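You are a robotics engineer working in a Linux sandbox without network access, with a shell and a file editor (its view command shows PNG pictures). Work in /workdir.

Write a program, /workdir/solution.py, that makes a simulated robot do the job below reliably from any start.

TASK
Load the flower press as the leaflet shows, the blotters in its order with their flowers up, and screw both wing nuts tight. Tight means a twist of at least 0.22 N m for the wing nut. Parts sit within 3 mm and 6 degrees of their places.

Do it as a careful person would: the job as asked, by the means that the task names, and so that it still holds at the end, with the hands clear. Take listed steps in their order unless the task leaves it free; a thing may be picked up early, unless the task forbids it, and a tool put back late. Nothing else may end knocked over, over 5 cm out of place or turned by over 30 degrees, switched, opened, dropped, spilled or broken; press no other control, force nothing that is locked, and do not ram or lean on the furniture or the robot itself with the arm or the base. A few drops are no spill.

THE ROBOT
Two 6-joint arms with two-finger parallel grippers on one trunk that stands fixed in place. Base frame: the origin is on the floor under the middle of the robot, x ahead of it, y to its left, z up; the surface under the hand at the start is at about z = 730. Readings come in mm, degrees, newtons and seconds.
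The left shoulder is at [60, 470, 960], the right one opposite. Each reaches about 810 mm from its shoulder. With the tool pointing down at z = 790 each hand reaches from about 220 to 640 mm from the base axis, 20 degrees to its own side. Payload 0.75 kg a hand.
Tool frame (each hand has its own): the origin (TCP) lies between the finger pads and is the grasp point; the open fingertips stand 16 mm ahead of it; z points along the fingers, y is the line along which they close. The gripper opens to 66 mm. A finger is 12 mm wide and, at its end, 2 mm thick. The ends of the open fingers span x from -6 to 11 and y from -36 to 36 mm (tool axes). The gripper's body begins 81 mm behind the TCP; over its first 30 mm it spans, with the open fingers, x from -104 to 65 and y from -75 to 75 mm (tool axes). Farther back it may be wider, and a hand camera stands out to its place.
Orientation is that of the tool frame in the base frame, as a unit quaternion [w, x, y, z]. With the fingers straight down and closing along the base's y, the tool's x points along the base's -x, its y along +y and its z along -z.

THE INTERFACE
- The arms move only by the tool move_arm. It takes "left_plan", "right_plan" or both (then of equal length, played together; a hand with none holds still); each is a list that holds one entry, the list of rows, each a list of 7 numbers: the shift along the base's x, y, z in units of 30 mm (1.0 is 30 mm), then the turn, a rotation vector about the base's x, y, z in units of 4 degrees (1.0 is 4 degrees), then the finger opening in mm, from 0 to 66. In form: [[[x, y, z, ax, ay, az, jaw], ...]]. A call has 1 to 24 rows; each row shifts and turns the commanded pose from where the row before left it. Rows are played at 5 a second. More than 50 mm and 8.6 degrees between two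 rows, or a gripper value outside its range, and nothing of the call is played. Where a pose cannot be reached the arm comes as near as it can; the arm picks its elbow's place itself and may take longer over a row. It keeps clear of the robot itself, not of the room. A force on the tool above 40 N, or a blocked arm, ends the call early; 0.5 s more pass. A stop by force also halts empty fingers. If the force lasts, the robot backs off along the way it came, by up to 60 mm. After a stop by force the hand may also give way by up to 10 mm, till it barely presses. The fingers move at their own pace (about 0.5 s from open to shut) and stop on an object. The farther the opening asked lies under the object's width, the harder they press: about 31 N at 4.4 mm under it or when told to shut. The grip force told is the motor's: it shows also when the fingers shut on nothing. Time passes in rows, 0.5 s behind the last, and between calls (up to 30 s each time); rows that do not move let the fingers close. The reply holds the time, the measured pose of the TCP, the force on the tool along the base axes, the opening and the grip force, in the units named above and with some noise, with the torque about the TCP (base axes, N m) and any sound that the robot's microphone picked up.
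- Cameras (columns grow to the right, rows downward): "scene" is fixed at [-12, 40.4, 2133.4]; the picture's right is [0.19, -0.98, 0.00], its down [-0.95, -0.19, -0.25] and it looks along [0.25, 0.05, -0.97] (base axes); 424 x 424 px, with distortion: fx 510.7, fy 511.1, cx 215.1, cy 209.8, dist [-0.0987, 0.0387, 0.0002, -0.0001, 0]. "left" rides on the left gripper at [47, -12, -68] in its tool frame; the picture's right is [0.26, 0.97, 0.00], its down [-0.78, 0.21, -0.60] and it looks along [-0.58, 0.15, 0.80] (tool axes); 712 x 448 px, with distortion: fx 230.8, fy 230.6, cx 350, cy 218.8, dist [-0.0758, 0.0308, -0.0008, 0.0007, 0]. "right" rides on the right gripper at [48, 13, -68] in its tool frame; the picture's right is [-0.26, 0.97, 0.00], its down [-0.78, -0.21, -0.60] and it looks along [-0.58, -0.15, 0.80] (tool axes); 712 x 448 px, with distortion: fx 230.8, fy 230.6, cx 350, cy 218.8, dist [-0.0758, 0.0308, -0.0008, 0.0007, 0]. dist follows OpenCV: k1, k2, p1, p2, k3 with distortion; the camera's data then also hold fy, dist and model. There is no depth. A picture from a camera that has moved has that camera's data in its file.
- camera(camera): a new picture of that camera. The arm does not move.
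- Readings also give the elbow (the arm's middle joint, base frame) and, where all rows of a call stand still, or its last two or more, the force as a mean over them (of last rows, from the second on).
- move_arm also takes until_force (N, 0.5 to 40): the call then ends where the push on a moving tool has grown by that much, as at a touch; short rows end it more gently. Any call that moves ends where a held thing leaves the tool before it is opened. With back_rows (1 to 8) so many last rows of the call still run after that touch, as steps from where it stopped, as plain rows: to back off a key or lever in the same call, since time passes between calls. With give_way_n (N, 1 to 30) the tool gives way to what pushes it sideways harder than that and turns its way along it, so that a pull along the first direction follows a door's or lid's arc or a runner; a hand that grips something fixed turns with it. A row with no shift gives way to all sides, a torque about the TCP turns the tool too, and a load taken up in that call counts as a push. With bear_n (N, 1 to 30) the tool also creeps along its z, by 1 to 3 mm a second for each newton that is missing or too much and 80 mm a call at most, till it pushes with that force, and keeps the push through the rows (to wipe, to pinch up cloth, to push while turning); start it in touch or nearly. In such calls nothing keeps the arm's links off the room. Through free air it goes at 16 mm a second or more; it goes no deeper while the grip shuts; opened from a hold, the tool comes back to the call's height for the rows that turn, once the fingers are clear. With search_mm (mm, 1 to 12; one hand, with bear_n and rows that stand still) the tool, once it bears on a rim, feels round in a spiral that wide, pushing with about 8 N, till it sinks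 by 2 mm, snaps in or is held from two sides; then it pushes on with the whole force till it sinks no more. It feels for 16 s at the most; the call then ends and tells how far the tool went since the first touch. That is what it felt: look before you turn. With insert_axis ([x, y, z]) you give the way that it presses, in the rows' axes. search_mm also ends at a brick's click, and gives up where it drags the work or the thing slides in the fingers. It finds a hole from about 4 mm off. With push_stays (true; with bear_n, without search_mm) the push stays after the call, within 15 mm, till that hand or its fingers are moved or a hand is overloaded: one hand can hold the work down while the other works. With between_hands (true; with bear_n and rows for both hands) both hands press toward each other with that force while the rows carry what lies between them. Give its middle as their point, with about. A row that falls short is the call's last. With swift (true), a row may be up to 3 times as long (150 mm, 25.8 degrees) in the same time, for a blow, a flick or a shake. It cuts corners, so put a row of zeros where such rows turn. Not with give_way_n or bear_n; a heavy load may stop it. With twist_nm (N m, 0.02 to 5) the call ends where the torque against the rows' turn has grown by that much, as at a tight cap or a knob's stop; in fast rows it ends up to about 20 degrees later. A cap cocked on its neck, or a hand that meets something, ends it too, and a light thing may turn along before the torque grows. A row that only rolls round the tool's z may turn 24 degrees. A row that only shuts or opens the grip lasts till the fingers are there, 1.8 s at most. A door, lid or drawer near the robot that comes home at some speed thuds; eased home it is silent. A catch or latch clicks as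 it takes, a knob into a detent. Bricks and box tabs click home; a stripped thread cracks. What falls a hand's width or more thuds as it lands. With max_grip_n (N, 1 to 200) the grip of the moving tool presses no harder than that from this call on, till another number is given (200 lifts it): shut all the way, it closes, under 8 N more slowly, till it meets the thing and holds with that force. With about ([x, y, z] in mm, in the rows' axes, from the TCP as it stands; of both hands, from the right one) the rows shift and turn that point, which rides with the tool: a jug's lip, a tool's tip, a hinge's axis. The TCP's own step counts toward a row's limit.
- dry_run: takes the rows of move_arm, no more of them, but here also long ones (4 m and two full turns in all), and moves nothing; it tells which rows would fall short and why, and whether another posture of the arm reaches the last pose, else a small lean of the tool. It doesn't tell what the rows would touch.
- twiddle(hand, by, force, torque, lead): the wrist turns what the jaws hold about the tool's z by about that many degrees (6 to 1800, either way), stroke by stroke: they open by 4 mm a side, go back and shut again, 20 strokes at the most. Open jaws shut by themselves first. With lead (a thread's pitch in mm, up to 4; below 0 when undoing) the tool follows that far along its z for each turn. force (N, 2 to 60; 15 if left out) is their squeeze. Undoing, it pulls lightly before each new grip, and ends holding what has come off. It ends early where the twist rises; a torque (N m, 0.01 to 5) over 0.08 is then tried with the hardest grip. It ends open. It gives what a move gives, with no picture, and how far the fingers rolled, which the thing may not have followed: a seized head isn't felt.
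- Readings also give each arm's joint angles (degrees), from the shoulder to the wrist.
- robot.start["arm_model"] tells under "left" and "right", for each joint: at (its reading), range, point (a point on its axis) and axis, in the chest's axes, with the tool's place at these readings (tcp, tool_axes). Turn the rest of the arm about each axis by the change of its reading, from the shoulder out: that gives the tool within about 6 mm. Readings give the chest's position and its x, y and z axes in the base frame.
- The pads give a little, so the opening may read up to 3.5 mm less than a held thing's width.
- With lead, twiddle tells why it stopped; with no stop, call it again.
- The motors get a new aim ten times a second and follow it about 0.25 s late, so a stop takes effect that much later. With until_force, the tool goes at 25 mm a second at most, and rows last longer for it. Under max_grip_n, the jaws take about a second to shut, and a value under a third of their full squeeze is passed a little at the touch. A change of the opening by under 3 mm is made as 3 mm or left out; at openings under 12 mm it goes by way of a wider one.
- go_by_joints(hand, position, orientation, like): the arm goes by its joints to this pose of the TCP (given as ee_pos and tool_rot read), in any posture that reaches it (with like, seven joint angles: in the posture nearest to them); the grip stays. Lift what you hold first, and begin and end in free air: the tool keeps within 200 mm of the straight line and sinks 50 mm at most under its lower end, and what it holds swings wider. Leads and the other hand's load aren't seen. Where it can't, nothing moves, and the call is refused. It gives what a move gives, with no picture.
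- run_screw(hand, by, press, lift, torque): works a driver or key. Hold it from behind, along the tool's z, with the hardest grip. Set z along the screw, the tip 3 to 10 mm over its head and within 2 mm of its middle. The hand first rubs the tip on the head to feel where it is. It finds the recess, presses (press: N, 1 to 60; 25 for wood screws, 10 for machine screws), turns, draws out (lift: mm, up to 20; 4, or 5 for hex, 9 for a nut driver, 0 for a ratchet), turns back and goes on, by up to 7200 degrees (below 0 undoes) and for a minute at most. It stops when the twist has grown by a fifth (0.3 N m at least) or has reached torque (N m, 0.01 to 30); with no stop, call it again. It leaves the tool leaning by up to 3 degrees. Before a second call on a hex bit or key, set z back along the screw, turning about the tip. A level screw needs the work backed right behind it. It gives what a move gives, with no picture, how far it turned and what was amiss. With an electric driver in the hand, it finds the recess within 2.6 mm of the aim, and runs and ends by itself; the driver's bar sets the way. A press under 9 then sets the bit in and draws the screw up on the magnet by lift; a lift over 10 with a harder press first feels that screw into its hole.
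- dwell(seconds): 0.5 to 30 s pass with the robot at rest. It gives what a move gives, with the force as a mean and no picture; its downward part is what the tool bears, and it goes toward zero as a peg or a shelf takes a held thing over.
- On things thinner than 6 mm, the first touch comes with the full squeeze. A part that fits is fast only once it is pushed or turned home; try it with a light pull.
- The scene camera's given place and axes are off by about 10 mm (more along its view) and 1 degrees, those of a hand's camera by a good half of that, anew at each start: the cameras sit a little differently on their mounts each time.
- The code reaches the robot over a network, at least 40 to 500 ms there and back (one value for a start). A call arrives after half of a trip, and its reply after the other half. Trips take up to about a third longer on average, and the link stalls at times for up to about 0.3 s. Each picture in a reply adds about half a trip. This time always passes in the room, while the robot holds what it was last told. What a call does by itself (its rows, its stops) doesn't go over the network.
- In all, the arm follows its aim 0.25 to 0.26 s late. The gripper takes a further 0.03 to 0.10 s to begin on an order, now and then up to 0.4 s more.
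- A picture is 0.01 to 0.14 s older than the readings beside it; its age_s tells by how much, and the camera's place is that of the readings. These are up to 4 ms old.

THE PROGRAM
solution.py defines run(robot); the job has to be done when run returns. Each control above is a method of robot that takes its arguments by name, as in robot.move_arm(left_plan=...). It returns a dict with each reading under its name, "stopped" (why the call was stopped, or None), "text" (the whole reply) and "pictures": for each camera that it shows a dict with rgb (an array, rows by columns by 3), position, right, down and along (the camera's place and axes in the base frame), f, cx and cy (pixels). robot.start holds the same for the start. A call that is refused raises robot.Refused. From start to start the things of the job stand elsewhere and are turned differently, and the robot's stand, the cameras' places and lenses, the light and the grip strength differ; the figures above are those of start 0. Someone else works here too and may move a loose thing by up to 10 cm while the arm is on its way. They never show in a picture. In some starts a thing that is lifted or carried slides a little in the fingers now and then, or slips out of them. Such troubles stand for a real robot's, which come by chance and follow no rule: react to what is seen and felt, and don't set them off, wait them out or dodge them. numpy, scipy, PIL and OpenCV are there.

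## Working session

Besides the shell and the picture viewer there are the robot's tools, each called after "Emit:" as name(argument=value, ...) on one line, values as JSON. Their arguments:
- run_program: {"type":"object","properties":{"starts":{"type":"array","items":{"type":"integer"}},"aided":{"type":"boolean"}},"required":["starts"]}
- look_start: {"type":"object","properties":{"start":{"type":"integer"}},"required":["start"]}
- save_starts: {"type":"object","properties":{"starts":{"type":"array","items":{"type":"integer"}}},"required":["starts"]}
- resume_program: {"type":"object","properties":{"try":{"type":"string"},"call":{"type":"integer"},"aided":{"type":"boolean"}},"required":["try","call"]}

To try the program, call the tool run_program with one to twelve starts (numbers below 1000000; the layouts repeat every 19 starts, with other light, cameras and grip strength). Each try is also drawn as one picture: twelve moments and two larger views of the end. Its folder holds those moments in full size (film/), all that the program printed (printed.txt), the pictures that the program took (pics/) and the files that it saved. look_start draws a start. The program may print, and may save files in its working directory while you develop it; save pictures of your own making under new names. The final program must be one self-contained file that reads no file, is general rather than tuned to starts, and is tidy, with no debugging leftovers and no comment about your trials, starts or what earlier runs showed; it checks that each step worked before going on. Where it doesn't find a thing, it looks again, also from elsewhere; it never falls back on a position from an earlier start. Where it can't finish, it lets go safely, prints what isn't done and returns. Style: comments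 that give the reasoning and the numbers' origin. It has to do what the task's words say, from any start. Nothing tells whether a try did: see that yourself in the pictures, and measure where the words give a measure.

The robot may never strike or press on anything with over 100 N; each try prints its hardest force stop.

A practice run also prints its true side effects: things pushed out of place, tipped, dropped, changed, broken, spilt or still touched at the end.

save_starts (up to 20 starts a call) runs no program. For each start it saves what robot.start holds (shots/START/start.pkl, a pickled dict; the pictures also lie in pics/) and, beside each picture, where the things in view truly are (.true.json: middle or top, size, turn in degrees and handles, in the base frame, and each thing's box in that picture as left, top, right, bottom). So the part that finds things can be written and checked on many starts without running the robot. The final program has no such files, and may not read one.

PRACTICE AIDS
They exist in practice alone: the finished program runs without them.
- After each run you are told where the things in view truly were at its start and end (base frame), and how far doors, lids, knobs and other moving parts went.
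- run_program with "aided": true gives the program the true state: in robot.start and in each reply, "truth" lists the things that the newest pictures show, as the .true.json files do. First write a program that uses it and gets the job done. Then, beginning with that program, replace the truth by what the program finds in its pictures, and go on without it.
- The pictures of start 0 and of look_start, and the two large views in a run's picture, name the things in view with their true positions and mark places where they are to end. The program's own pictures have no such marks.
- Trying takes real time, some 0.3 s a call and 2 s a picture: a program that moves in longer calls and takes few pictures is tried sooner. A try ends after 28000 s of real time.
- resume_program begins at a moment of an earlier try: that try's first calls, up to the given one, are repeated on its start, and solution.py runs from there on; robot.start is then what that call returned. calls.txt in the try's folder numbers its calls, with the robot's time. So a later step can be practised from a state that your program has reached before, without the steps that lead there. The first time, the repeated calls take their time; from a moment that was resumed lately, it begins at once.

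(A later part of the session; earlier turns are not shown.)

```bash
cd /workdir; cat src/5*.py
```

```text
# ---------------------------------------------------------------- the parts
# Their sizes were measured in the hand cameras' pictures.

SHEET_HALF = np.array([26.0, 90.0])
THICKNESS = {"card": 4.0, "white blotter": 3.4, "pink blotter": 3.4, "blue blotter": 3.4, "top board": 12.0}
ENDS = (1, -1)  # of the press: left and right
BOLT_Y = 76.0  # bolts and holes lie this far from the middle; 6 mm bolts in 8 mm holes
BOLT_TOP = 70.0
THREAD_TOP = 64.0  # above it the bolts are plain
BASE_HALF = np.array([39.8, 104.7])
BASE_TOP = 17.5
BASE_SIDES = (4.0, 15.4)  # it stands on feet, and its top edges are rounded
NUT_MIDDLE = np.array([0, 0, 9.0])


def own_axes(T, cov):
    """A covariance given along a body's own axes, in the mat's."""
    return both_axes(T) @ cov @ both_axes(T).T


def covers(T, half, points):
    """Which points lie over a rectangle with this pose."""
    return (abs(apply(inv(T), points)[..., :2]) < half).all(-1)


def at_rim(place):
    return abs((abs(place[:2]) - MAT_HALF).max()) < 22


class Press(Body):
    """The base with its bolts and what is stacked on it. Origin on the mat under its middle, y along it."""

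    def __init__(self, T):
        super().__init__(T)
        self.top = BASE_TOP

    def edges(self, eye):
        return box_outline("solid", BASE_HALF, *BASE_SIDES, eye, 4)

    def see(self, views, reaches=(10, 5, 2)):
        refit(views, self, reaches, spread([3, 3, 0.05], [0.03, 0.03, 2]))

    def stack(self):
        return apply(self.T, box_corners(SHEET_HALF, 0, self.top))

    def bolt(self, end, height=BOLT_TOP):
        return apply(self.T, [0, end * BOLT_Y, height])

    def bolts(self, nuts=()):
        """As obstacles, with wing nuts at some of the ends."""
        boxes = {True: box_corners((18, 18), 0, BOLT_TOP + 15), False: box_corners((5, 5), 0, BOLT_TOP)}
        return [apply(self.T, boxes[end in nuts] + end * BOLT_Y * EY) for end in ENDS]

    def solids(self, nuts=()):
        return [apply(self.T, box_corners(BASE_HALF, 0, BASE_TOP)), self.stack(), *self.bolts(nuts)]


class Part(Body):
    """Something to put on the bolts. It is made of convex solids, and its holes are given by their lower ends."""

    kind = solids = holes = None
    in_hand = None  # its pose in the frame of the tool that holds it
    origin = grip = None  # its pose before it was taken, and how it was taken
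    threaded = False  # whether it has gone over the bolts
    sure_depth = 2.8  # below the bolts' ends; by then it is sure to be on them

    def extent(self):
        points = np.vstack(self.solids)
        return box(*np.transpose([points.min(0), points.max(0)]))

    def corners(self):
        return apply(self.T, self.extent())

    def height_over_bolts(self):
        return apply(self.T, self.holes)[:, 2].max() - BOLT_TOP


class Sheet(Part):
    """A card, a blotter or the top board. Origin in the middle of its underside, y along it."""

    holes = np.array([[0, -BOLT_Y, 0], [0, BOLT_Y, 0]])
    sure_depth = 4.0

    def __init__(self, kind, T):
        super().__init__(T)
        self.kind, self.thick = kind, THICKNESS[kind]
        self.solids = [box_corners(SHEET_HALF, 0, self.thick)]

    def edges(self, eye):
        on_green = self.in_hand is None and self.place[2] < BASE_TOP
        return box_outline("solid" if on_green else "any", SHEET_HALF, 0, self.thick, eye, 4)

    def see(self, views):
        refit(views, self, (10, 5, 3, 2), own_axes(self.T, spread([4, 4, 3], [0.5, 0.7, 3])))


class Washer(Part):
    """Origin in the middle of its underside; y along the bar that it lies on."""

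    kind = "washer"
    RADIUS, THICK = 11.0, 3.0
    solids = [cylinder(RADIUS, 0, THICK)]
    holes = np.zeros((1, 3))

    def edges(self, eye):
        """Its top face alone, amid the chamfers: the sides mirror what is round them."""
        kind, points, tangents, outward = circle("steel", 2.6 * EZ, 3.5, 12)
        return [circle("steel", 2.5 * EZ, 10.75, 40), (kind, points, tangents, -outward)]

    def see(self, views):
        refit(views, self, (10, 6, 3, 2), spread([4, 4, 0.3], 0.5))


class Nut(Part):
    """Origin in the middle of the hub's foot, z along the thread towards the wings, y from wing to wing."""

    kind = "wing nut"
    WING = [(5.6, 1.3), (10.7, 3.0), (17.6, 12.2), (17.1, 17.8), (15.6, 19.4), (13.0, 19.8), (10.9, 18.9), (5.7, 8.7)]
    holes = np.zeros((1, 3))

    def __init__(self, T):
        super().__init__(T)
        wings = [[[face, side * y, z] for y, z in self.WING for face in (-1.8, 1.8)] for side in (-1, 1)]
        self.solids = [cylinder(7, 0, 8.7), *np.array(wings)]
        self.seated = self.tight = False  # on its washer
        self.free_twists = [0.05]  # N m, as read while it turned freely; the first is what friction usually shows

    @property
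    def stands(self):
        return self.T[2, 2] > 0.97

    def edges(self, eye):
        return silhouette("brass", self.solids, eye, 1.5)

    def see(self, views):
        """Follow it in one view, which tells too little of its tilt."""
        refit(views, self, (6, 4, 3, 2), spread([3, 3, 0.3], [0.5, 0.5, 5]))

    def fit_resting(self, views, turn):
        """Fit it as resting on the mat or the table: a picture tells distance poorly, but the floor does."""
        for reaches in ((6, 4), (3,), (2,)):
            corners, sight = apply(self.T, np.vstack(self.solids)), self.place - views[-1].eye
            self.T = shifted(self.T, -(corners[:, 2] - floor_at(corners, -2)).min() * sight / sight[2])
            refit(views, self, reaches, spread([4, 4, 0.2], 0) + turn)


def nut_attitude(yaw, pitch, roll):
    """A nut with its wings towards yaw and raised by pitch: 0 on its side, 90 standing."""
    return rot(EZ * yaw) @ rot(EY * -pitch) @ rot(EX * roll) @ np.array([[0.0, 0, 1], [0, -1, 0], [1, 0, 0]])


def brass_patch(view, place):
    """The pixels of the patch of brass nearest a place, or None."""
    scale = view.focal[0] / norm(place - view.eye)  # pixels a millimetre
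    mask = cv2.morphologyEx(np.uint8(is_brass(view.smooth) | is_glint(view.smooth)), cv2.MORPH_OPEN, np.ones((3, 3)))
    _, labels, stats, centres = cv2.connectedComponentsWithStats(cv2.dilate(mask, np.ones((5, 5))))
    areas = stats[:, cv2.CC_STAT_AREA] / scale ** 2
    distances = np.linalg.norm(centres - view.project(place), axis=1) / scale
    distances[(areas < 100) | (areas > 1200)] = np.inf
    return np.argwhere((labels == distances.argmin()) & (mask > 0))[:, ::-1] if distances.min() < 25 else None


def recognise_nut(views, place):
    """The nut near a place, however it lies, from close views; None if there is none.

    On a flat top it stands, lies rolled by up to 16 degrees with one wing down, or is tipped by 25 degrees
    with both down; against an edge it may lean any way, even upside down. Attitudes are ranked by how
    their outline covers the brass, and the best are fitted.
    """
    patches = [(view, pixels) for view in views for pixels in [brass_patch(view, place)] if pixels is not None]
    if not patches:
        return None
    middle = np.mean([view.ground(pixels.mean(0), place[2]) for view, pixels in patches], 0)

    def overlap(nut):
        total = 0
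        for view, pixels in patches:
            drawn = np.zeros((200, 200), np.uint8)
            for solid in nut.solids:
                outline = view.project(apply(nut.T, solid)) - pixels.mean(0) + 100
                cv2.fillConvexPoly(drawn, cv2.convexHull(np.int32(outline.round())), 1)
            moments = cv2.moments(drawn)
            centre = np.array([moments["m10"], moments["m01"]]) / max(moments["m00"], 1)
            columns, rows = np.clip(np.round(pixels - pixels.mean(0) + centre), 0, 199).astype(int).T
            shared = drawn[rows, columns].sum()
            total += shared / (len(pixels) + moments["m00"] - shared)
        return total

    def best_of(leans, count, turn):
        nuts = [Nut(pose(R, middle - R @ NUT_MIDDLE)) for pitch, roll in leans
                for R in (nut_attitude(yaw, pitch, roll) for yaw in range(0, 180 if abs(pitch) == 90 else 360, 15))]
        nuts = sorted(nuts, key=overlap, reverse=True)[:count]
        for nut in nuts:
            nut.fit_resting(views, turn(nut))
        return max(nuts, key=lambda nut: nut.seen)

    # From above, a pitch looks much like a shift; so it is held to what can rest, where that is known.
    rolled = best_of([(0, -16), (0, 0), (0, 16)], 4, lambda nut: own_axes(nut.T, spread(0, [8, 1, 8])))
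    level = best_of([(-25, 0), (90, 0)], 3, lambda nut: spread(0, [0.5, 0.5, 8]))
    nut = max(rolled, level, key=lambda nut: nut.seen)
    recognise_nut.dbg=(rolled.seen,level.seen) #DEV
    if at_rim(middle) or nut.share < 0.65:
        leans = [*product((-70, -45, -20, 0, 20, 45, 70), (-20, 0, 20)), (-90, 0)]
        leaning = best_of(leans, 10, lambda nut: spread(0, 8))
        nut = leaning if leaning.share > nut.share + 0.08 else nut
    return nut if nut.share > 0.5 else None


def sheet_kind(colour_at):
    """Which sheet shows at a place, if any; colour_at gives the colours at points of the sheet's frame.

    Its print tells more than its paper, which bright light bleaches: red petals on the pink blotter,
    yellow ones on the blue, lavender on the white, a brown sprig on the top board and nothing on a card.
    """
    along = np.arange(-44, 45, 2.0)[:, None] * EY
    margins = np.array([colour_at(along + x * EX) for x in (-22, 22)])
    middle = np.array([colour_at(along + x * EX) for x in range(-14, 15, 2)])
    paper = np.median(margins, (0, 1))
    shade = (middle / (margins.min(0) + 1)).min(-1)  # print is darker than both margins; a shadow falls on one too
    sheet_kind.dbg=((shade < 0.8).any(0).mean(),paper) #DEV
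    if greenness(paper) > 0.12:
        return None
    if (shade < 0.8).any(0).mean() < 0.25:
        return "card" if blueness(paper) < 0.75 else None  # or else it is a blotter with its flowers down
    red, green, blue = middle.reshape(-1, 3)[shade.argsort(None)[:40]].mean(0)
    if green < 0.52 * red:
        return "pink blotter"
    if blue > 0.75 * red:
        return "white blotter"
    return "blue blotter" if blueness(paper) > 0.92 else "top board"


# ---------------------------------------------------------------- finding the parts

class Overview:
    """The mat and its surroundings from above at a millimetre a pixel, each spot from the view that shows it best."""

    HALF = MAT_HALF + [70, 60]

    def __init__(self, views):
        self.views = views
        self.points = level_grid(self.HALF, 1, LOW_THINGS)
        coarse = self.points[::4, ::4]
        quality = [np.full(coarse.shape[:2], 1e-9)]
        for view in views:
            sight = view.eye - coarse
            free = cv2.erode(np.uint8(view.shows(coarse)), np.ones((3, 3)))
            quality.append(free * sight[..., 2] / np.linalg.norm(sight, axis=-1) ** 3)
        source = np.argmax(quality, 0).repeat(4, 0).repeat(4, 1)[:len(self.points), :self.points.shape[1]]
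        self.rgb = np.zeros(self.points.shape, np.float32)
        for number, view in enumerate(views, 1):
            self.rgb[source == number] = view.sample(view.project(self.points[source == number]))
        on_mat = (abs(self.points[..., :2]) < MAT_HALF - 7).all(-1)
        self.things = np.uint8((greenness(self.rgb) < 0.12) & (self.rgb.max(-1) > 45) & on_mat)
        for contour in cv2.findContours(self.things, cv2.RETR_LIST, cv2.CHAIN_APPROX_SIMPLE)[0]:
            if cv2.contourArea(contour) < 300:  # bolt holes and print
                cv2.fillPoly(self.things, [contour], 1)
        # Taken: not seen to be bare mat. Flecks of paint don't count.
        self.taken = cv2.morphologyEx(np.uint8((greenness(self.rgb) < 0.12) & on_mat), cv2.MORPH_OPEN, np.ones((6, 6)))
        self.elbow_room = cv2.distanceTransform(np.uint8(on_mat & (self.taken == 0)), cv2.DIST_L2, 5)

    def at(self, image, points):
        index = np.clip(np.round(points[..., :2] + self.HALF), 0, 2 * self.HALF).astype(int)
        return image[index[..., 0], index[..., 1]]

    def peaks(self, score, least):
        """The places where a score is the highest for 18 mm around, the best first."""
        score = cv2.GaussianBlur(np.float32(score), (0, 0), 1)
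        found = (score == cv2.dilate(score, np.ones((37, 37)))) & (score > least)
        self.dbg = -np.sort(-score[found]) #DEV
        return self.points[found][np.argsort(-score[found])]

    def press(self, known):
        """The best fit at its known place or at a patch as large as the base; a stack makes its patch larger."""
        guesses = [Press(known.T)] if known else []
        wide = cv2.morphologyEx(self.things, cv2.MORPH_OPEN, cv2.getStructuringElement(cv2.MORPH_ELLIPSE, (61, 61)))
        count, labels = cv2.connectedComponents(wide)
        for label in range(1, count):
            middle, size, angle = cv2.minAreaRect(np.float32(self.points[labels == label][:, :2]))
            if (np.sort(size) > 2 * BASE_HALF - 15).all():
                T = pose(rot(EZ * wrap(angle + 90 * (size[0] > size[1]), 180)), [*middle, 0])
                guesses += [Press(shifted(T, shift)) for shift in (np.zeros(3), *(12 * ring(6)))]
        for press in guesses:
            press.see(self.views, (10, 8, 4, 2))
        return max((press for press in guesses if press.share > 0.4), key=lambda press: press.seen, default=None)

    def outlines(self, clear):
        """Poses of rectangles of a sheet's size that are filled and have an edge all round, the best first.

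        So a sheet is found even where it touches another.
        """
        shades = np.log(self.rgb + 20)
        step = (cv2.dilate(shades, np.ones((3, 3))) - cv2.erode(shades, np.ones((3, 3)))).max(-1)
        edge = cv2.dilate(np.minimum(step / 0.2, 1), np.ones((3, 3)))
        filled = self.things * clear
        rim = np.vstack([samples[1] for samples in box_outline("any", SHEET_HALF + 1, 0, 0, EZ, 6)])
        face = level_grid(SHEET_HALF - 6, 10, 0).reshape(-1, 3)
        middles = cv2.distanceTransform(filled, cv2.DIST_L2, 5) > 19
        score, yaws = np.zeros((2, *middles.shape))
        for yaw in range(-90, 90, 2):
            points = self.points[middles][:, None]
            fits = (self.at(edge, points + rim @ rot(EZ * -yaw)).mean(1)
                    * self.at(filled, points + face @ rot(EZ * -yaw)).mean(1) ** 2)
            yaws[middles] = np.where(fits > score[middles], yaw, yaws[middles])
            score[middles] = np.maximum(fits, score[middles])
        return [pose(rot(EZ * self.at(yaws, place)), place) for place in self.peaks(score, 0.68)]

    def sheets(self, clear):
        """They lie level, on their blocks or on the mat, unless one has fallen across something."""
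        found = []
        for T in self.outlines(clear):
            kind = sheet_kind(lambda points: self.at(self.rgb, apply(T, points)))
            if kind and not any(covers(sheet.T, SHEET_HALF, T[:3, 3]) for sheet in found):
                views = [view for view in self.views if view.shows(T[:3, 3])]
                sheet, tilted = Sheet(kind, T), Sheet(kind, T)
                refit(views, sheet, (8, 6, 4, 2), own_axes(T, spread([4, 4, 6], [0.1, 0.05, 3])))
                if sheet.share < 0.7:
                    refit(views, tilted, (20, 14, 10, 6, 4, 2), own_axes(T, spread([6, 6, 12], [8, 12, 4])))
                found.append(tilted if tilted.share > sheet.share + 0.12 else sheet)
                found[-1].dbg = sheet.share, tilted.share #DEV
        return [sheet for sheet in found if sheet.share > 0.3]

    def washers(self, clear):
        """Grey rings with something else around them."""
        steel = np.float32((greenness(self.rgb) < 0.12) & (blueness(self.rgb) > 0.75) & clear)
        radius = np.linalg.norm(level_grid((16, 16), 1, 0), axis=-1)
        face, around = (5 < radius) & (radius < 10), (13 < radius) & (radius < 16)
        found = []
        for place in self.peaks(cv2.filter2D(steel, -1, face / face.sum() - around / around.sum()), 0.6):
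            # Its bar sticks out at both sides.
            rim = self.at(self.things, place + 14 * ring(36)[:, None] + ring(36)[:, None] * [[0], [1], [2]])
            yaw = heading(rim.sum(1) @ ring(36)[np.arange(36) * 2 % 36]) / 2 - 90 if rim.any() else 0
            options = [Washer(pose(rot(EZ * yaw), [*place[:2], z])) for z in (BAR_TOP, floor_at(place))]
            for washer in options:
                washer.see(self.views)
            found.append(max(options, key=lambda washer: washer.seen))
        return [washer for washer in found if washer.share > 0.52]

    def brass(self, clear):
        """Places that may hold a nut, the likeliest first."""
        weight = np.clip(0.55 - blueness(self.rgb), 0, 0.2) * (self.rgb[..., 0] > self.rgb[..., 1])
        weight = (weight + 0.08 * is_glint(self.rgb)) * (self.rgb.max(-1) > 25) * clear
        # A nut stands out from what is round it; grain and sunlight on the table reach farther.
        weight = cv2.GaussianBlur(weight, (0, 0), 6) - 1.5 * cv2.GaussianBlur(weight, (0, 0), 18)
        places = self.peaks(weight, 0.008)[:5]
        note('   brass',self.dbg[:5]*100) #DEV
        return [np.r_[place[:2], floor_at(place) + 7] for place in places]


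# ---------------------------------------------------------------- the leaflet
# It leans back behind the mat. Its first two rows hold five panels each, and every panel draws the next
# part floating over the stack: base, card, blotter, card, blotter, card, blotter, card, top board, washers.

LEAFLET_MIDDLE = np.array([320.0, -20.0, 170.0])  # roughly; the search below reaches 250 mm to either side
LEAFLET_LEAN = 27.0
PANEL = np.array([81.0, 86.0])  # mm; places in a panel count rightward and downward from its corner
BLOTTER_PANELS = (3, 5, 7)
LEAFLET_STEP = 2.0  # mm a pixel


def panel_mask(numbers, middle, size):
    """An ellipse, slanted as the drawings are, in each of these panels."""
    mask = np.zeros(tuple((PANEL * [5, 2] / LEAFLET_STEP).astype(int)[::-1]), np.uint8)
    for number in numbers:
        corner = PANEL * [(number - 1) % 5, (number - 1) // 5]
        cv2.ellipse(mask, (tuple((corner + middle) / LEAFLET_STEP), tuple(np.divide(size, LEAFLET_STEP)), 14), 1, -1)
    return mask > 0


def read_leaflet(view):
    """The blotters' colours in the leaflet's order, or None if this view doesn't tell them clearly."""
    paper = cv2.blur(cv2.dilate(view.smooth, np.ones((31, 31))), (31, 31))
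    tint = view.smooth / (paper + 1)  # 1 on bare paper, in any light
    drawings = panel_mask(range(1, 11), (42, 53), (62, 24))
    blank = ~panel_mask(range(1, 11), (42, 53), (84, 50)) & ~panel_mask(range(1, 11), (70, 9), (40, 30))
    pattern = np.float32(drawings / drawings.sum() - blank / blank.sum())
    right, down = np.meshgrid(np.arange(-450, 450, LEAFLET_STEP), np.arange(-130, 130, LEAFLET_STEP))
    best = (-1.0,)
    for depth in range(-75, 76, 25):
        for yaw in range(-20, 21, 5):
            T = pose(rot(EZ * yaw) @ rot(EY * LEAFLET_LEAN), LEAFLET_MIDDLE + depth * EX)
            points = apply(T, np.stack([0 * right, -right, -down], -1))
            pixels = view.project(points)
            colours = view.sample(pixels, tint)
            colours[~view.inside(pixels) | is_dark(view.sample(pixels, paper))] = np.nan
            ink = np.clip(np.nan_to_num(1 - colours.min(-1)), 0, 0.5)
            _, score, _, (column, row) = cv2.minMaxLoc(cv2.matchTemplate(ink, pattern, cv2.TM_CCORR))
            if score > best[0]:
                best = score, colours[row:row + pattern.shape[0], column:column + pattern.shape[1]]
    red, green, blue = np.transpose([best[1][panel_mask([number], (45, 43), (46, 11))].mean(0)
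                                     for number in BLOTTER_PANELS])
    pinkness, blueish = red - 2 * green + blue, blue - red
    view.dbg=(best[0],pinkness,blueish,best[1]) #DEV
    pink_at, blue_at = pinkness.argmax(), blueish.argmax()
    pink_lead, blue_lead = (np.diff(np.sort(values))[-1] for values in (pinkness, blueish))
    if best[0] > 0.2 and pink_at != blue_at and pink_lead > 0.1 and blue_lead > 0.06:
        return [{pink_at: "pink", blue_at: "blue"}.get(k, "white") + " blotter" for k in range(3)]
    return None


def reading_pose(arm, eye):
    """The tool's pose with its camera level at eye and facing the leaflet, upside down: the fingers are above."""
    along = unit((LEAFLET_MIDDLE - eye) * [1, 1, 0])
    return pose(np.c_[np.cross(EZ, along), EZ, along], eye) @ inv(arm.calibration.mount)
```

```bash
cd /workdir; cat src/6*.py src/70*.py
```

```text
# ---------------------------------------------------------------- getting about, looking round, taking hold

ATTEMPTS = 8


class Bench:
    """The two arms, and what is known of the things before them."""

    def __init__(self, robot):
        self.robot = robot
        mat = find_mat(View(robot.start["pictures"]["scene"]))
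        if mat is None:
            raise Trouble("the mat isn't in sight")
        self.arms = [Arm(robot, hand, inv(mat)) for hand in HANDS]
        self.press = self.overview = None
        self.press_home = None  # the press's pose at the start
        self.loose = []  # the sheets and washers that still lie about
        self.nut_places = []
        self.layers, self.washers, self.nuts = [], set(), {}  # what is on the bolts, the last two by the press's end
        self.attempt = 0  # at the present step; all but the first begin with a survey
        self.missed = []  # tool poses in which a part wasn't got hold of

    # ---- getting about

    def travel(self, arm, goal, jaw=None):
        """Go up, over everything on the mat, and straight down to a pose in free air."""
        start, end = aloft(arm.tool, arm.held), aloft(goal, arm.held)
        path = arm.line(arm.q, start) if start[2, 3] > arm.tool[2, 3] + 3 else [arm.q]
        if arm.adrift:
            arm.follow(path)
            arm.restate()
            path = [arm.q]
        for bow in range(0, 121, 30):
            over = arm.swing(path[-1], arm.joints_for(end), bow)
            if all(lowest(T, arm.held) > SAFE_Z - 8 and before_leaflet(T, OPEN) for T in map(arm.tool_at, over[::2])):
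                break
        down = arm.line(over[-1], goal) if end[2, 3] > goal[2, 3] else []
        arm.follow(path[1:] + over + down, jaw)

    def park(self, arm):
        """Up and out to its own end of the mat, clear of the other arm."""
        goal = pose(rot(EZ * -90 * arm.side) @ DOWN, [-40, arm.side * 420, 210])
        if norm(goal[:3, 3] - arm.tool[:3, 3]) > 40:
            self.travel(arm, goal)

    def work_with(self, arm):
        for other in self.arms:
            if other is not arm:
                self.park(other)

    # ---- looking round

    def survey_poses(self, arm):
        """Viewpoints over this arm's half of the mat; each attempt has its own, as glare and shade may hide a thing."""
        aside = min(self.attempt, 1) * 35 * rot(EZ * 137 * self.attempt) @ EY
        spots = ((-110, 200, 330, 0), (80, 200, 300, 0), (0, 280, 260, -90), (-110, 50, 270, -90))
        poses = [arm.viewpoint(aside + [x, y * arm.side, 0], distance, yaw * arm.side) for x, y, distance, yaw in spots]
        return [T for T in poses if T is not None]

    def survey(self):
        """Look over the whole mat. The first time, the same pictures calibrate the arms."""
        views = []
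        for arm in sorted(self.arms, key=lambda arm: arm.side * arm.tool[1, 3]):  # the one nearer the middle first
            self.work_with(arm)
            pictures = []
            for T in self.survey_poses(arm):
                self.travel(arm, T, OPEN)
                pictures.append(arm.still_snapshot())
            if arm.calibrated:
                views += [arm.look(picture) for picture in pictures]
                continue
            views += arm.calibrate(pictures + [self.robot.start["pictures"][arm.hand]])
            for other in self.arms:
                if not other.calibrated:
                    other.base = arm.base
        self.take_stock(views)

    def take_stock(self, views):
        press = Overview(views).press(self.press)
        if press is None:
            raise Trouble("the press isn't in sight")
        if self.press is None:
            self.press_home = press.T
        else:
            press.top = self.press.top
        self.press = press
        for view in views:
            for corners in [press.stack()] + (press.bolts(self.nuts) if self.nuts else []):
                view.add_screen(corners, press)
        overview = self.overview = Overview(views)
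        clear = ~covers(press.T, BASE_HALF + 3, overview.points)
        sheets = overview.sheets(clear)
        for sheet in sheets:
            clear &= ~covers(sheet.T, SHEET_HALF + 4, overview.points)
        self.loose = sheets + overview.washers(clear)
        self.nut_places = overview.brass(clear)
        note("stock", press.place[:2], [(p.kind[:2], *p.place.round().astype(int).tolist()) for p in self.loose], np.round(self.nut_places).tolist()) #DEV
        keep("survey", views, press, *self.loose) #DEV

    def look(self, arm):
        view = arm.look()
        if self.press.top > BASE_TOP:
            view.add_screen(self.press.stack())
        return view

    def see_press(self, view, glimpse=False):
        """Fit the press anew. In a glimpse from close by, too little of it may show for that."""
        before = self.press.T
        self.press.see([view])
        note("  press", self.press.place[:2], "%.1f" % heading(self.press.T[:3, 0]), self.press.seen, self.press.expected, view.locked) #DEV
        keep("press", [view], self.press) #DEV
        if self.press.seen < (15 if glimpse else 10) or self.press.share < 0.5:
            self.press.T = before
            if not glimpse:
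                raise Trouble("the press isn't where it was")

    def see_part(self, arm, part, glimpse=False):
        """Fit a loose part anew. In a glimpse from close by, the fingers and their shade may hide it."""
        view, before = self.look(arm), part.T
        part.see([view])
        note("  part", part.place, part.T[2, :2], part.seen, part.expected, view.locked) #DEV
        keep("part", [view], part) #DEV
        if part.expected < 20 or part.share < 0.5:
            part.T = before
            if part.expected >= 32 and not glimpse:  # over half of a nut or a washer is in view
                raise Trouble(f"the {part.kind} isn't where it was")

    def see_held(self, arm, glimpse=False):
        """Measure how the held part sits. Between the pads it can slide and pivot, at times a good way.

        A glimpse counts only if the part shows well, and can't fail: the robot itself reports a part that drops.
        """
        view = self.look(arm)
        part, tool, fits = arm.held, arm.tool, []
        to_part = lever(part.place - tool[:3, 3]) @ both_axes(tool)
        for scale, reaches in ((1, (4, 3, 2)), (2, (14, 8, 4, 2)), (4, (30, 20, 14, 8, 4, 2))):
            part.T = tool @ part.in_hand
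            refit([view], part, reaches, scale ** 2 * to_part @ spread([2, 0.6, 1], [1, 3, 0.7]) @ to_part.T)
            fits.append((part.share - 0.03 * scale, part.T))
            if part.share > 0.85:
                break
        share, T = max(fits, key=lambda found: found[0])
        part.T = T if share > (0.6 if glimpse else 0.35) else tool @ part.in_hand
        note("  held", gap(inv(tool) @ T, part.in_hand), "%.2f" % share, len(fits), part.expected, view.locked) #DEV
        keep("held", [view], part) #DEV
        if part.T is not T and not glimpse:
            raise Trouble(f"the {part.kind} isn't in the fingers as it was")
        part.in_hand = inv(tool) @ part.T
        return view

    def has_fallen_on(self, part, turns=(0,)):
        """Whether a part shows in its pose on the bolts after a mishap: one that slips out over them may drop on."""
        if not self.attempt:
            return False
        seat = part.T
        fit_from(part, (seat @ pose(rot(EZ * turn)) for turn in turns), lambda: part.see(self.overview.views), 0.7)
        note("  fallen on?", part.kind, part.place - seat[:3, 3], part.seen, part.expected) #DEV
        return part.share > 0.45 and norm(part.place - seat[:3, 3]) < 3.5

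    def obstacles(self, but=None, leeway=0):
        """The press, and the loose things but one, these taken smaller all round by a leeway."""
        nuts = [place + box_corners((18 - 2 * leeway,) * 2, -7, 13) for place in self.nut_places[:2 - len(self.nuts)]
                if but is None or norm((place - but.place)[:2]) > 20]
        parts = [apply(part.T, part.extent() - leeway * np.sign(part.extent()) * [1, 1, 0])
                 for part in self.loose if part is not but]
        return self.press.solids(self.nuts) + parts + nuts

    # ---- taking hold and letting go

    def misgiving(self, T):
        """A price on a grip like one that has missed, so that another is tried."""
        return 30 * sum(norm(step[:3]) < 10 and norm(step[3:]) < 20 for step in (gap(T, other) for other in self.missed))

    def pick(self, arm, part, grip):
        """Take a part, looking at it again and again on the way down, and lift it."""
        self.missed.append(grip.on(part))
        self.work_with(arm)
        self.travel(arm, aloft(grip.on(part)), grip.opening)
        arm.restate()
        for height in (22, 0):
            self.see_part(arm, part)
            goal = shifted(grip.on(part), height * EZ)
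            arm.move(goal, speed=25 if height else 12)
            arm.settle(goal, (1.5, 1.5, 3 if height else 1.5, 1.2, 1.2, 2))
        if goal[2, 3] > (part.T @ grip.T)[2, 3] + 1:  # it lies so low that the fingertips have to touch the floor
            arm.dip(arm.tool[2, 3] - goal[2, 3] + 2.5)
        self.see_part(arm, part, glimpse=True)
        note("  at grip", gap(inv(part.T) @ arm.tool, inv(part.T) @ grip.on(part))) #DEV
        arm.grip(0, grip.squeeze)
        note("  opening", arm.opening) #DEV
        if not max(grip.width - 4, 1) < arm.opening < grip.width + 3:
            arm.grip(grip.opening)
            raise Trouble(f"the fingers missed the {part.kind}")
        self.missed.pop()
        # The fingers have drawn it into their middle.
        arm.held, part.origin, part.grip = part, part.T, grip
        part.in_hand = inv(arm.tool) @ part.T
        part.in_hand[1, 3] -= (inv(arm.tool) @ grip.on(part))[1, 3]
        arm.move(shifted(arm.tool, 12 * EZ), aloft(arm.tool, part), speed=25)
        self.see_held(arm, glimpse=True)

    def release(self, arm):
        """Open, back off along the fingers and rise."""
        arm.grip(arm.held.grip.opening)
        part, arm.held = arm.held, None
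        part.in_hand = None
        back = shifted(arm.tool, 6 * EZ - 20 * arm.tool[:3, 2])
        arm.move(back, speed=12)
        arm.move(aloft(arm.tool))

    def set_down(self, arm, place):
        """Put the held part down in a pose, pressing it on lightly so that it doesn't fall."""
        part = arm.held
        self.travel(arm, shifted(place @ inv(part.in_hand), 15 * EZ))
        self.see_held(arm, glimpse=True)
        goal = tips_over(place @ inv(part.in_hand), [arm.opening])
        arm.settle(arm.above(goal, 4), (2, 2, 1.5, 2, 2, 4))
        arm.dip(arm.tool[2, 3] - goal[2, 3] + 1.5)
        keep("down", [self.look(arm)], part) #DEV
        self.release(arm)

    def thread(self, arm, seat, tolerance, push_on):
        """Bring the held part's holes over the bolts; seat(height) is its pose there.

        There is a millimetre of play, and moves land as far off. So the hand hovers,
        corrects, and dips; if the part then sits on the bolts' ends, it rises and tries again, a little
        to one side, mostly along the fingers' width, which the camera tells least well.
        """
        part = arm.held

        def hover(nudge):
            goal = seat(BOLT_TOP - 0.7) @ inv(part.in_hand)
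            goal = shifted(goal, rot(EZ * heading(goal[:3, 0]))[:, :2] @ nudge)
            arm.settle(arm.above(goal, 5), tolerance, seat(BOLT_TOP)[:3, 3], 12, dipping=True)

        for nudge in ((0, 0), (0, 0), (0.8, 0), (-0.8, 0), (0, 0.7), (0, -0.7), (1.6, 0), (-1.6, 0)):
            hover(nudge)
            self.see_held(arm)
            hover(nudge)
            part.T = arm.tool @ part.in_hand
            note("  hover", (apply(part.T, part.holes) - apply(seat(BOLT_TOP), part.holes)).ravel()) #DEV
            for _ in range(2):
                arm.dip(part.height_over_bolts() + 3)
                self.see_held(arm)
                note("  down", (apply(part.T, part.holes) - apply(seat(BOLT_TOP), part.holes)).ravel()) #DEV
                if part.height_over_bolts() < 1:
                    break
            if part.height_over_bolts() < -1:
                push_on()
                self.see_held(arm)
                note("  pushed", (apply(part.T, part.holes) - apply(seat(BOLT_TOP), part.holes)).ravel()) #DEV
                if part.height_over_bolts() < -part.sure_depth:
                    part.threaded = True
                    return
            arm.dip(min(part.height_over_bolts(), 0) - 5)
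            self.see_press(self.see_held(arm), glimpse=True)
        raise Trouble(f"the {part.kind} doesn't go over the bolts")

    def free_hands(self):
        """Put back what a hand still holds, unless it is on the bolts already, and rise."""
        for arm in self.arms:
            if arm.held:
                arm.grip(arm.jaw)
                if arm.opening > 1 and not arm.held.threaded:
                    try:
                        self.set_down(arm, arm.held.origin)
                    except Trouble as trouble:
                        print(f"Putting a part back: {trouble}.")
            if arm.held:
                self.release(arm)
            elif arm.jaw < 10:
                arm.grip(50)
            self.travel(arm, aloft(arm.tool))

    def persist(self, step, *details):
        """Try a step till it works; after a mishap, free the hands and look at everything afresh."""
        for self.attempt in range(ATTEMPTS):
            try:
                if self.attempt or self.press is None:
                    self.free_hands()
                    self.survey()
                return step(self, *details)
            except Trouble as trouble:
                note("TROUBLE", trouble) #DEV
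                if self.attempt == ATTEMPTS - 1:
                    raise


class Grip:
    """A way to take a part: the tool's pose in its frame, how wide to open, what to expect, and how hard to press."""

    def __init__(self, T, opening, width, squeeze=31):
        self.T, self.opening, self.width, self.squeeze = T, opening, width, squeeze

    def on(self, part):
        return tips_over(part.T @ self.T, (self.opening, self.width))


# ---------------------------------------------------------------- stacking the sheets and the washers

def read_order(bench):
    """The blotters' order, from the leaflet."""
    left, right = bench.arms
    for arm, eye in ((left, (-20, 110, 280)), (right, (-20, -60, 280)), (left, (20, 20, 250)), (right, (20, -150, 250))):
        T = reading_pose(arm, np.array(eye, float))
        if arm.reaches(T):
            bench.work_with(arm)
            bench.travel(arm, T)
            view = arm.look()
            order = read_leaflet(view)
            note("leaflet", arm.hand, order, view.dbg[:3]) #DEV
            if order:
                return order
    raise Trouble("the leaflet can't be read")


def sheet_seat(press, sheet):
    """The sheet's pose on the bolts at any height, lying the way round that it does."""
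    flip = 0 if sheet.T[:3, 1] @ press.T[:3, 1] > 0 else 180
    return lambda height: press.T @ pose(rot(EZ * flip), height * EZ)


def plan_sheet(bench, sheet, obstacles):
    """The arm and the grip that reach both the sheet and the press.

    The grip is across the sheet near one end, from where the camera sees both holes. For a far press it lies
    nearer the end and the hand leans back; close to the robot's platform the hand tilts away from that.
    Where something crowds the sheet, the fingers open less or take it farther along.
    """
    seat, options = sheet_seat(bench.press, sheet), []
    squeeze = 31 if sheet.kind == "top board" else 15  # card mustn't buckle
    tilts = (0, 3, -3, 6, -6, 9, -9) if sheet.place[2] > LOW_THINGS / 2 else (0,)  # on the mat both tips must be down
    offsets = {55: 0, 66: 3, 78: 7, 20: 60, -20: 110, -55: 160}  # from its middle, with their prices
    for arm, offset, lean, tilt, narrower in product(bench.arms, offsets, range(0, 43, 3), tilts, (0, 8)):
        end = np.sign(sheet.T[:3, 1] @ (arm.shoulder - bench.press.place))
        depth = min(sheet.thick / 2 + 3.5, 7) + 0.2 * abs(tilt)
        T = grasp(np.array([0, end * offset, sheet.thick / 2]), end * EY, depth, lean, tilt)
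        cost = lean + 4 * abs(tilt) + 8 * narrower + offsets[offset]
        cost += 0.05 * norm(sheet.place - arm.shoulder) + bench.misgiving(sheet.T @ T)
        options.append((cost, arm, Grip(T, OPEN - narrower, 2 * SHEET_HALF[0], squeeze)))
    for _, arm, grip in sorted(options, key=lambda option: option[0]):
        T = grip.on(sheet)
        if (has_room(arm, T, grip.opening, obstacles) and arm.reaches(T, MAX_STRETCH - 5)
                and has_room(arm, seat(bench.press.top) @ grip.T, OPEN, bench.press.bolts())
                and arm.reaches(seat(BOLT_TOP) @ grip.T, MAX_STRETCH - 5)):
            return arm, grip
    return None


def carry_to_bolts(bench, arm, seat):
    """Stop short of the press to see where it is, since the load will hide it, and go on to just over the bolts."""
    part = arm.held
    aside = -(85 if isinstance(part, Sheet) else 45) * bench.press.T[:3, 0]
    bench.travel(arm, aloft(shifted(seat(BOLT_TOP) @ inv(part.in_hand), aside), part))
    bench.see_press(bench.see_held(arm))
    arm.move(*(seat(BOLT_TOP + height) @ inv(part.in_hand) for height in (20, 7)), speed=25)
    bench.see_held(arm)


def take_loose(bench, kind, goal, plan):
    """Pick up the loose part of a kind that is nearest its goal and within reach.

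    plan(bench, part, obstacles) gives the arm and the grip. If loose things lie so close that they leave no room,
    the fingers pass nearer to them: at worst they push them aside.
    """
    parts = sorted((part for part in bench.loose if part.kind == kind), key=lambda part: norm(part.place - goal))
    for leeway, part in product((0, 3.5, 7), parts):
        found = plan(bench, part, bench.obstacles(part, leeway))
        if found:
            arm, grip = found
            note("take", kind, arm.hand, part.place, grip.T[:3, 3], grip.T[:3, 2], leeway) #DEV
            bench.pick(arm, part, grip)
            bench.loose.remove(part)
            return arm, part
    raise Trouble(f"no {kind} is within reach" if parts else f"no {kind} is in sight")


def add_layer(bench, sheet):
    bench.layers.append(sheet)
    bench.press.top += sheet.thick


def slide_on_sheet(bench, arm):
    """Thread the held sheet on, take it down to the stack and let go."""
    sheet, press = arm.held, bench.press
    seat = sheet_seat(press, sheet)

    def lower(height, speed):
        # The fingertips stand out below the sheet; they pass beside the stack, but would land on the base.
        arm.move(tips_over(seat(height) @ inv(sheet.in_hand), [arm.opening], BASE_TOP + 0.7), speed=speed)

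    carry_to_bolts(bench, arm, seat)
    bench.thread(arm, seat, (0.7, 0.7, 2.5, 0.7, 1, 0.45), lambda: lower(BOLT_TOP - 9, 6))
    add_layer(bench, sheet)
    lower(press.top - sheet.thick, 8)
    bench.see_held(arm)
    note("  bottom", sheet.place[2] - press.top + sheet.thick) #DEV
    bench.release(arm)


def kind_on_top(press, view):
    top = shifted(press.T, press.top * EZ)
    if view.shows(apply(top, box_corners((22, 44), 0, 0)), press).all():
        return sheet_kind(lambda points: view.sample(view.project(apply(top, points))))
    return None


def load_sheet(bench, kind, level):
    """Put a sheet of this kind on the stack, as its layer number level."""
    press, views = bench.press, bench.overview.views

    def is_on_top():
        shown = [kind_on_top(press, view) for view in views]
        note("  on top", shown, sheet_kind.dbg) #DEV
        return shown.count(kind) > sum(other not in (kind, None) for other in shown)

    if len(bench.layers) == level:
        sheet = Sheet(kind, shifted(press.T, press.top * EZ))
        if bench.has_fallen_on(sheet) and is_on_top():
            add_layer(bench, sheet)
        else:
            arm, _ = take_loose(bench, kind, press.place, plan_sheet)
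            slide_on_sheet(bench, arm)
            views = [arm.look()]
    if not is_on_top():
        raise Trouble(f"the {kind} isn't on top of the stack")


def plan_washer(bench, washer, obstacles, end):
    """The arm, the grip across the washer's bar, and the washer's turn on the bolt."""
    press, options = bench.press, []
    turns = (0, 180, -25, 25, 155, 205) if washer.place[2] > BAR_TOP / 2 else range(0, 360, 30)
    for arm, turn, lean, tilt in product(bench.arms, turns, range(0, 41, 4), (0, 4, -4, 8, -8)):
        T = grasp(Washer.THICK / 2 * EZ, rot(EZ * turn) @ EY, 4, lean, tilt)
        inward = arm.shoulder - washer.place
        cost = lean + 3 * abs(tilt) + 0.2 * norm(inward) + 0.1 * angle_between(washer.T[:3, :3] @ T[:3, 0], inward)
        cost += 0.2 * norm(arm.shoulder - press.bolt(end)) + 0.4 * abs(wrap(turn, 180))
        options.append((cost + bench.misgiving(washer.T @ T), arm, Grip(T, 36, 2 * Washer.RADIUS)))
    for _, arm, grip in sorted(options, key=lambda option: option[0]):
        turn = heading(arm.shoulder - press.bolt(end)) - heading(grip.T[:3, 0])  # the camera towards the shoulder
        T = pose(rot(EZ * turn), press.bolt(end)) @ grip.T
        if (has_room(arm, grip.on(washer), grip.opening, obstacles)
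                and has_room(arm, T, grip.opening, [press.stack()]) and arm.reaches(T, MAX_STRETCH - 5)):
            washer.turn = turn
            return arm, grip
    return None


def load_washer(bench, end):
    """Put a washer over the bolt at one end. It is let go there: it would jam if the hand led it down."""
    press, views = bench.press, bench.overview.views

    def seat(height):
        return pose(rot(EZ * washer.turn), press.bolt(end, height))

    def push_on():
        if washer.height_over_bolts() > -3:
            arm.dip(washer.height_over_bolts() + 4.5)

    if bench.has_fallen_on(Washer(pose(np.eye(3), press.bolt(end, press.top)))):
        bench.washers.add(end)
    if end not in bench.washers:
        arm, washer = take_loose(bench, "washer", press.bolt(end), partial(plan_washer, end=end))
        carry_to_bolts(bench, arm, seat)
        bench.thread(arm, seat, (0.6, 0.6, 3, 2, 2, 3), push_on)
        bench.washers.add(end)
        bench.release(arm)
        views = [arm.look()]
    seated = Washer(pose(np.eye(3), press.bolt(end, press.top)))
    seated.see(views)
    note("  washer", seated.place - press.bolt(end, press.top), seated.seen, seated.expected) #DEV
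    keep("washer", views, seated) #DEV
    if seated.share < 0.4 or norm(seated.place - press.bolt(end, press.top)) > 3:
        if len(bench.washers) + sum(part.kind == "washer" for part in bench.loose) > 2:
            bench.washers.remove(end)
        raise Trouble("the washer isn't on the top board")
```

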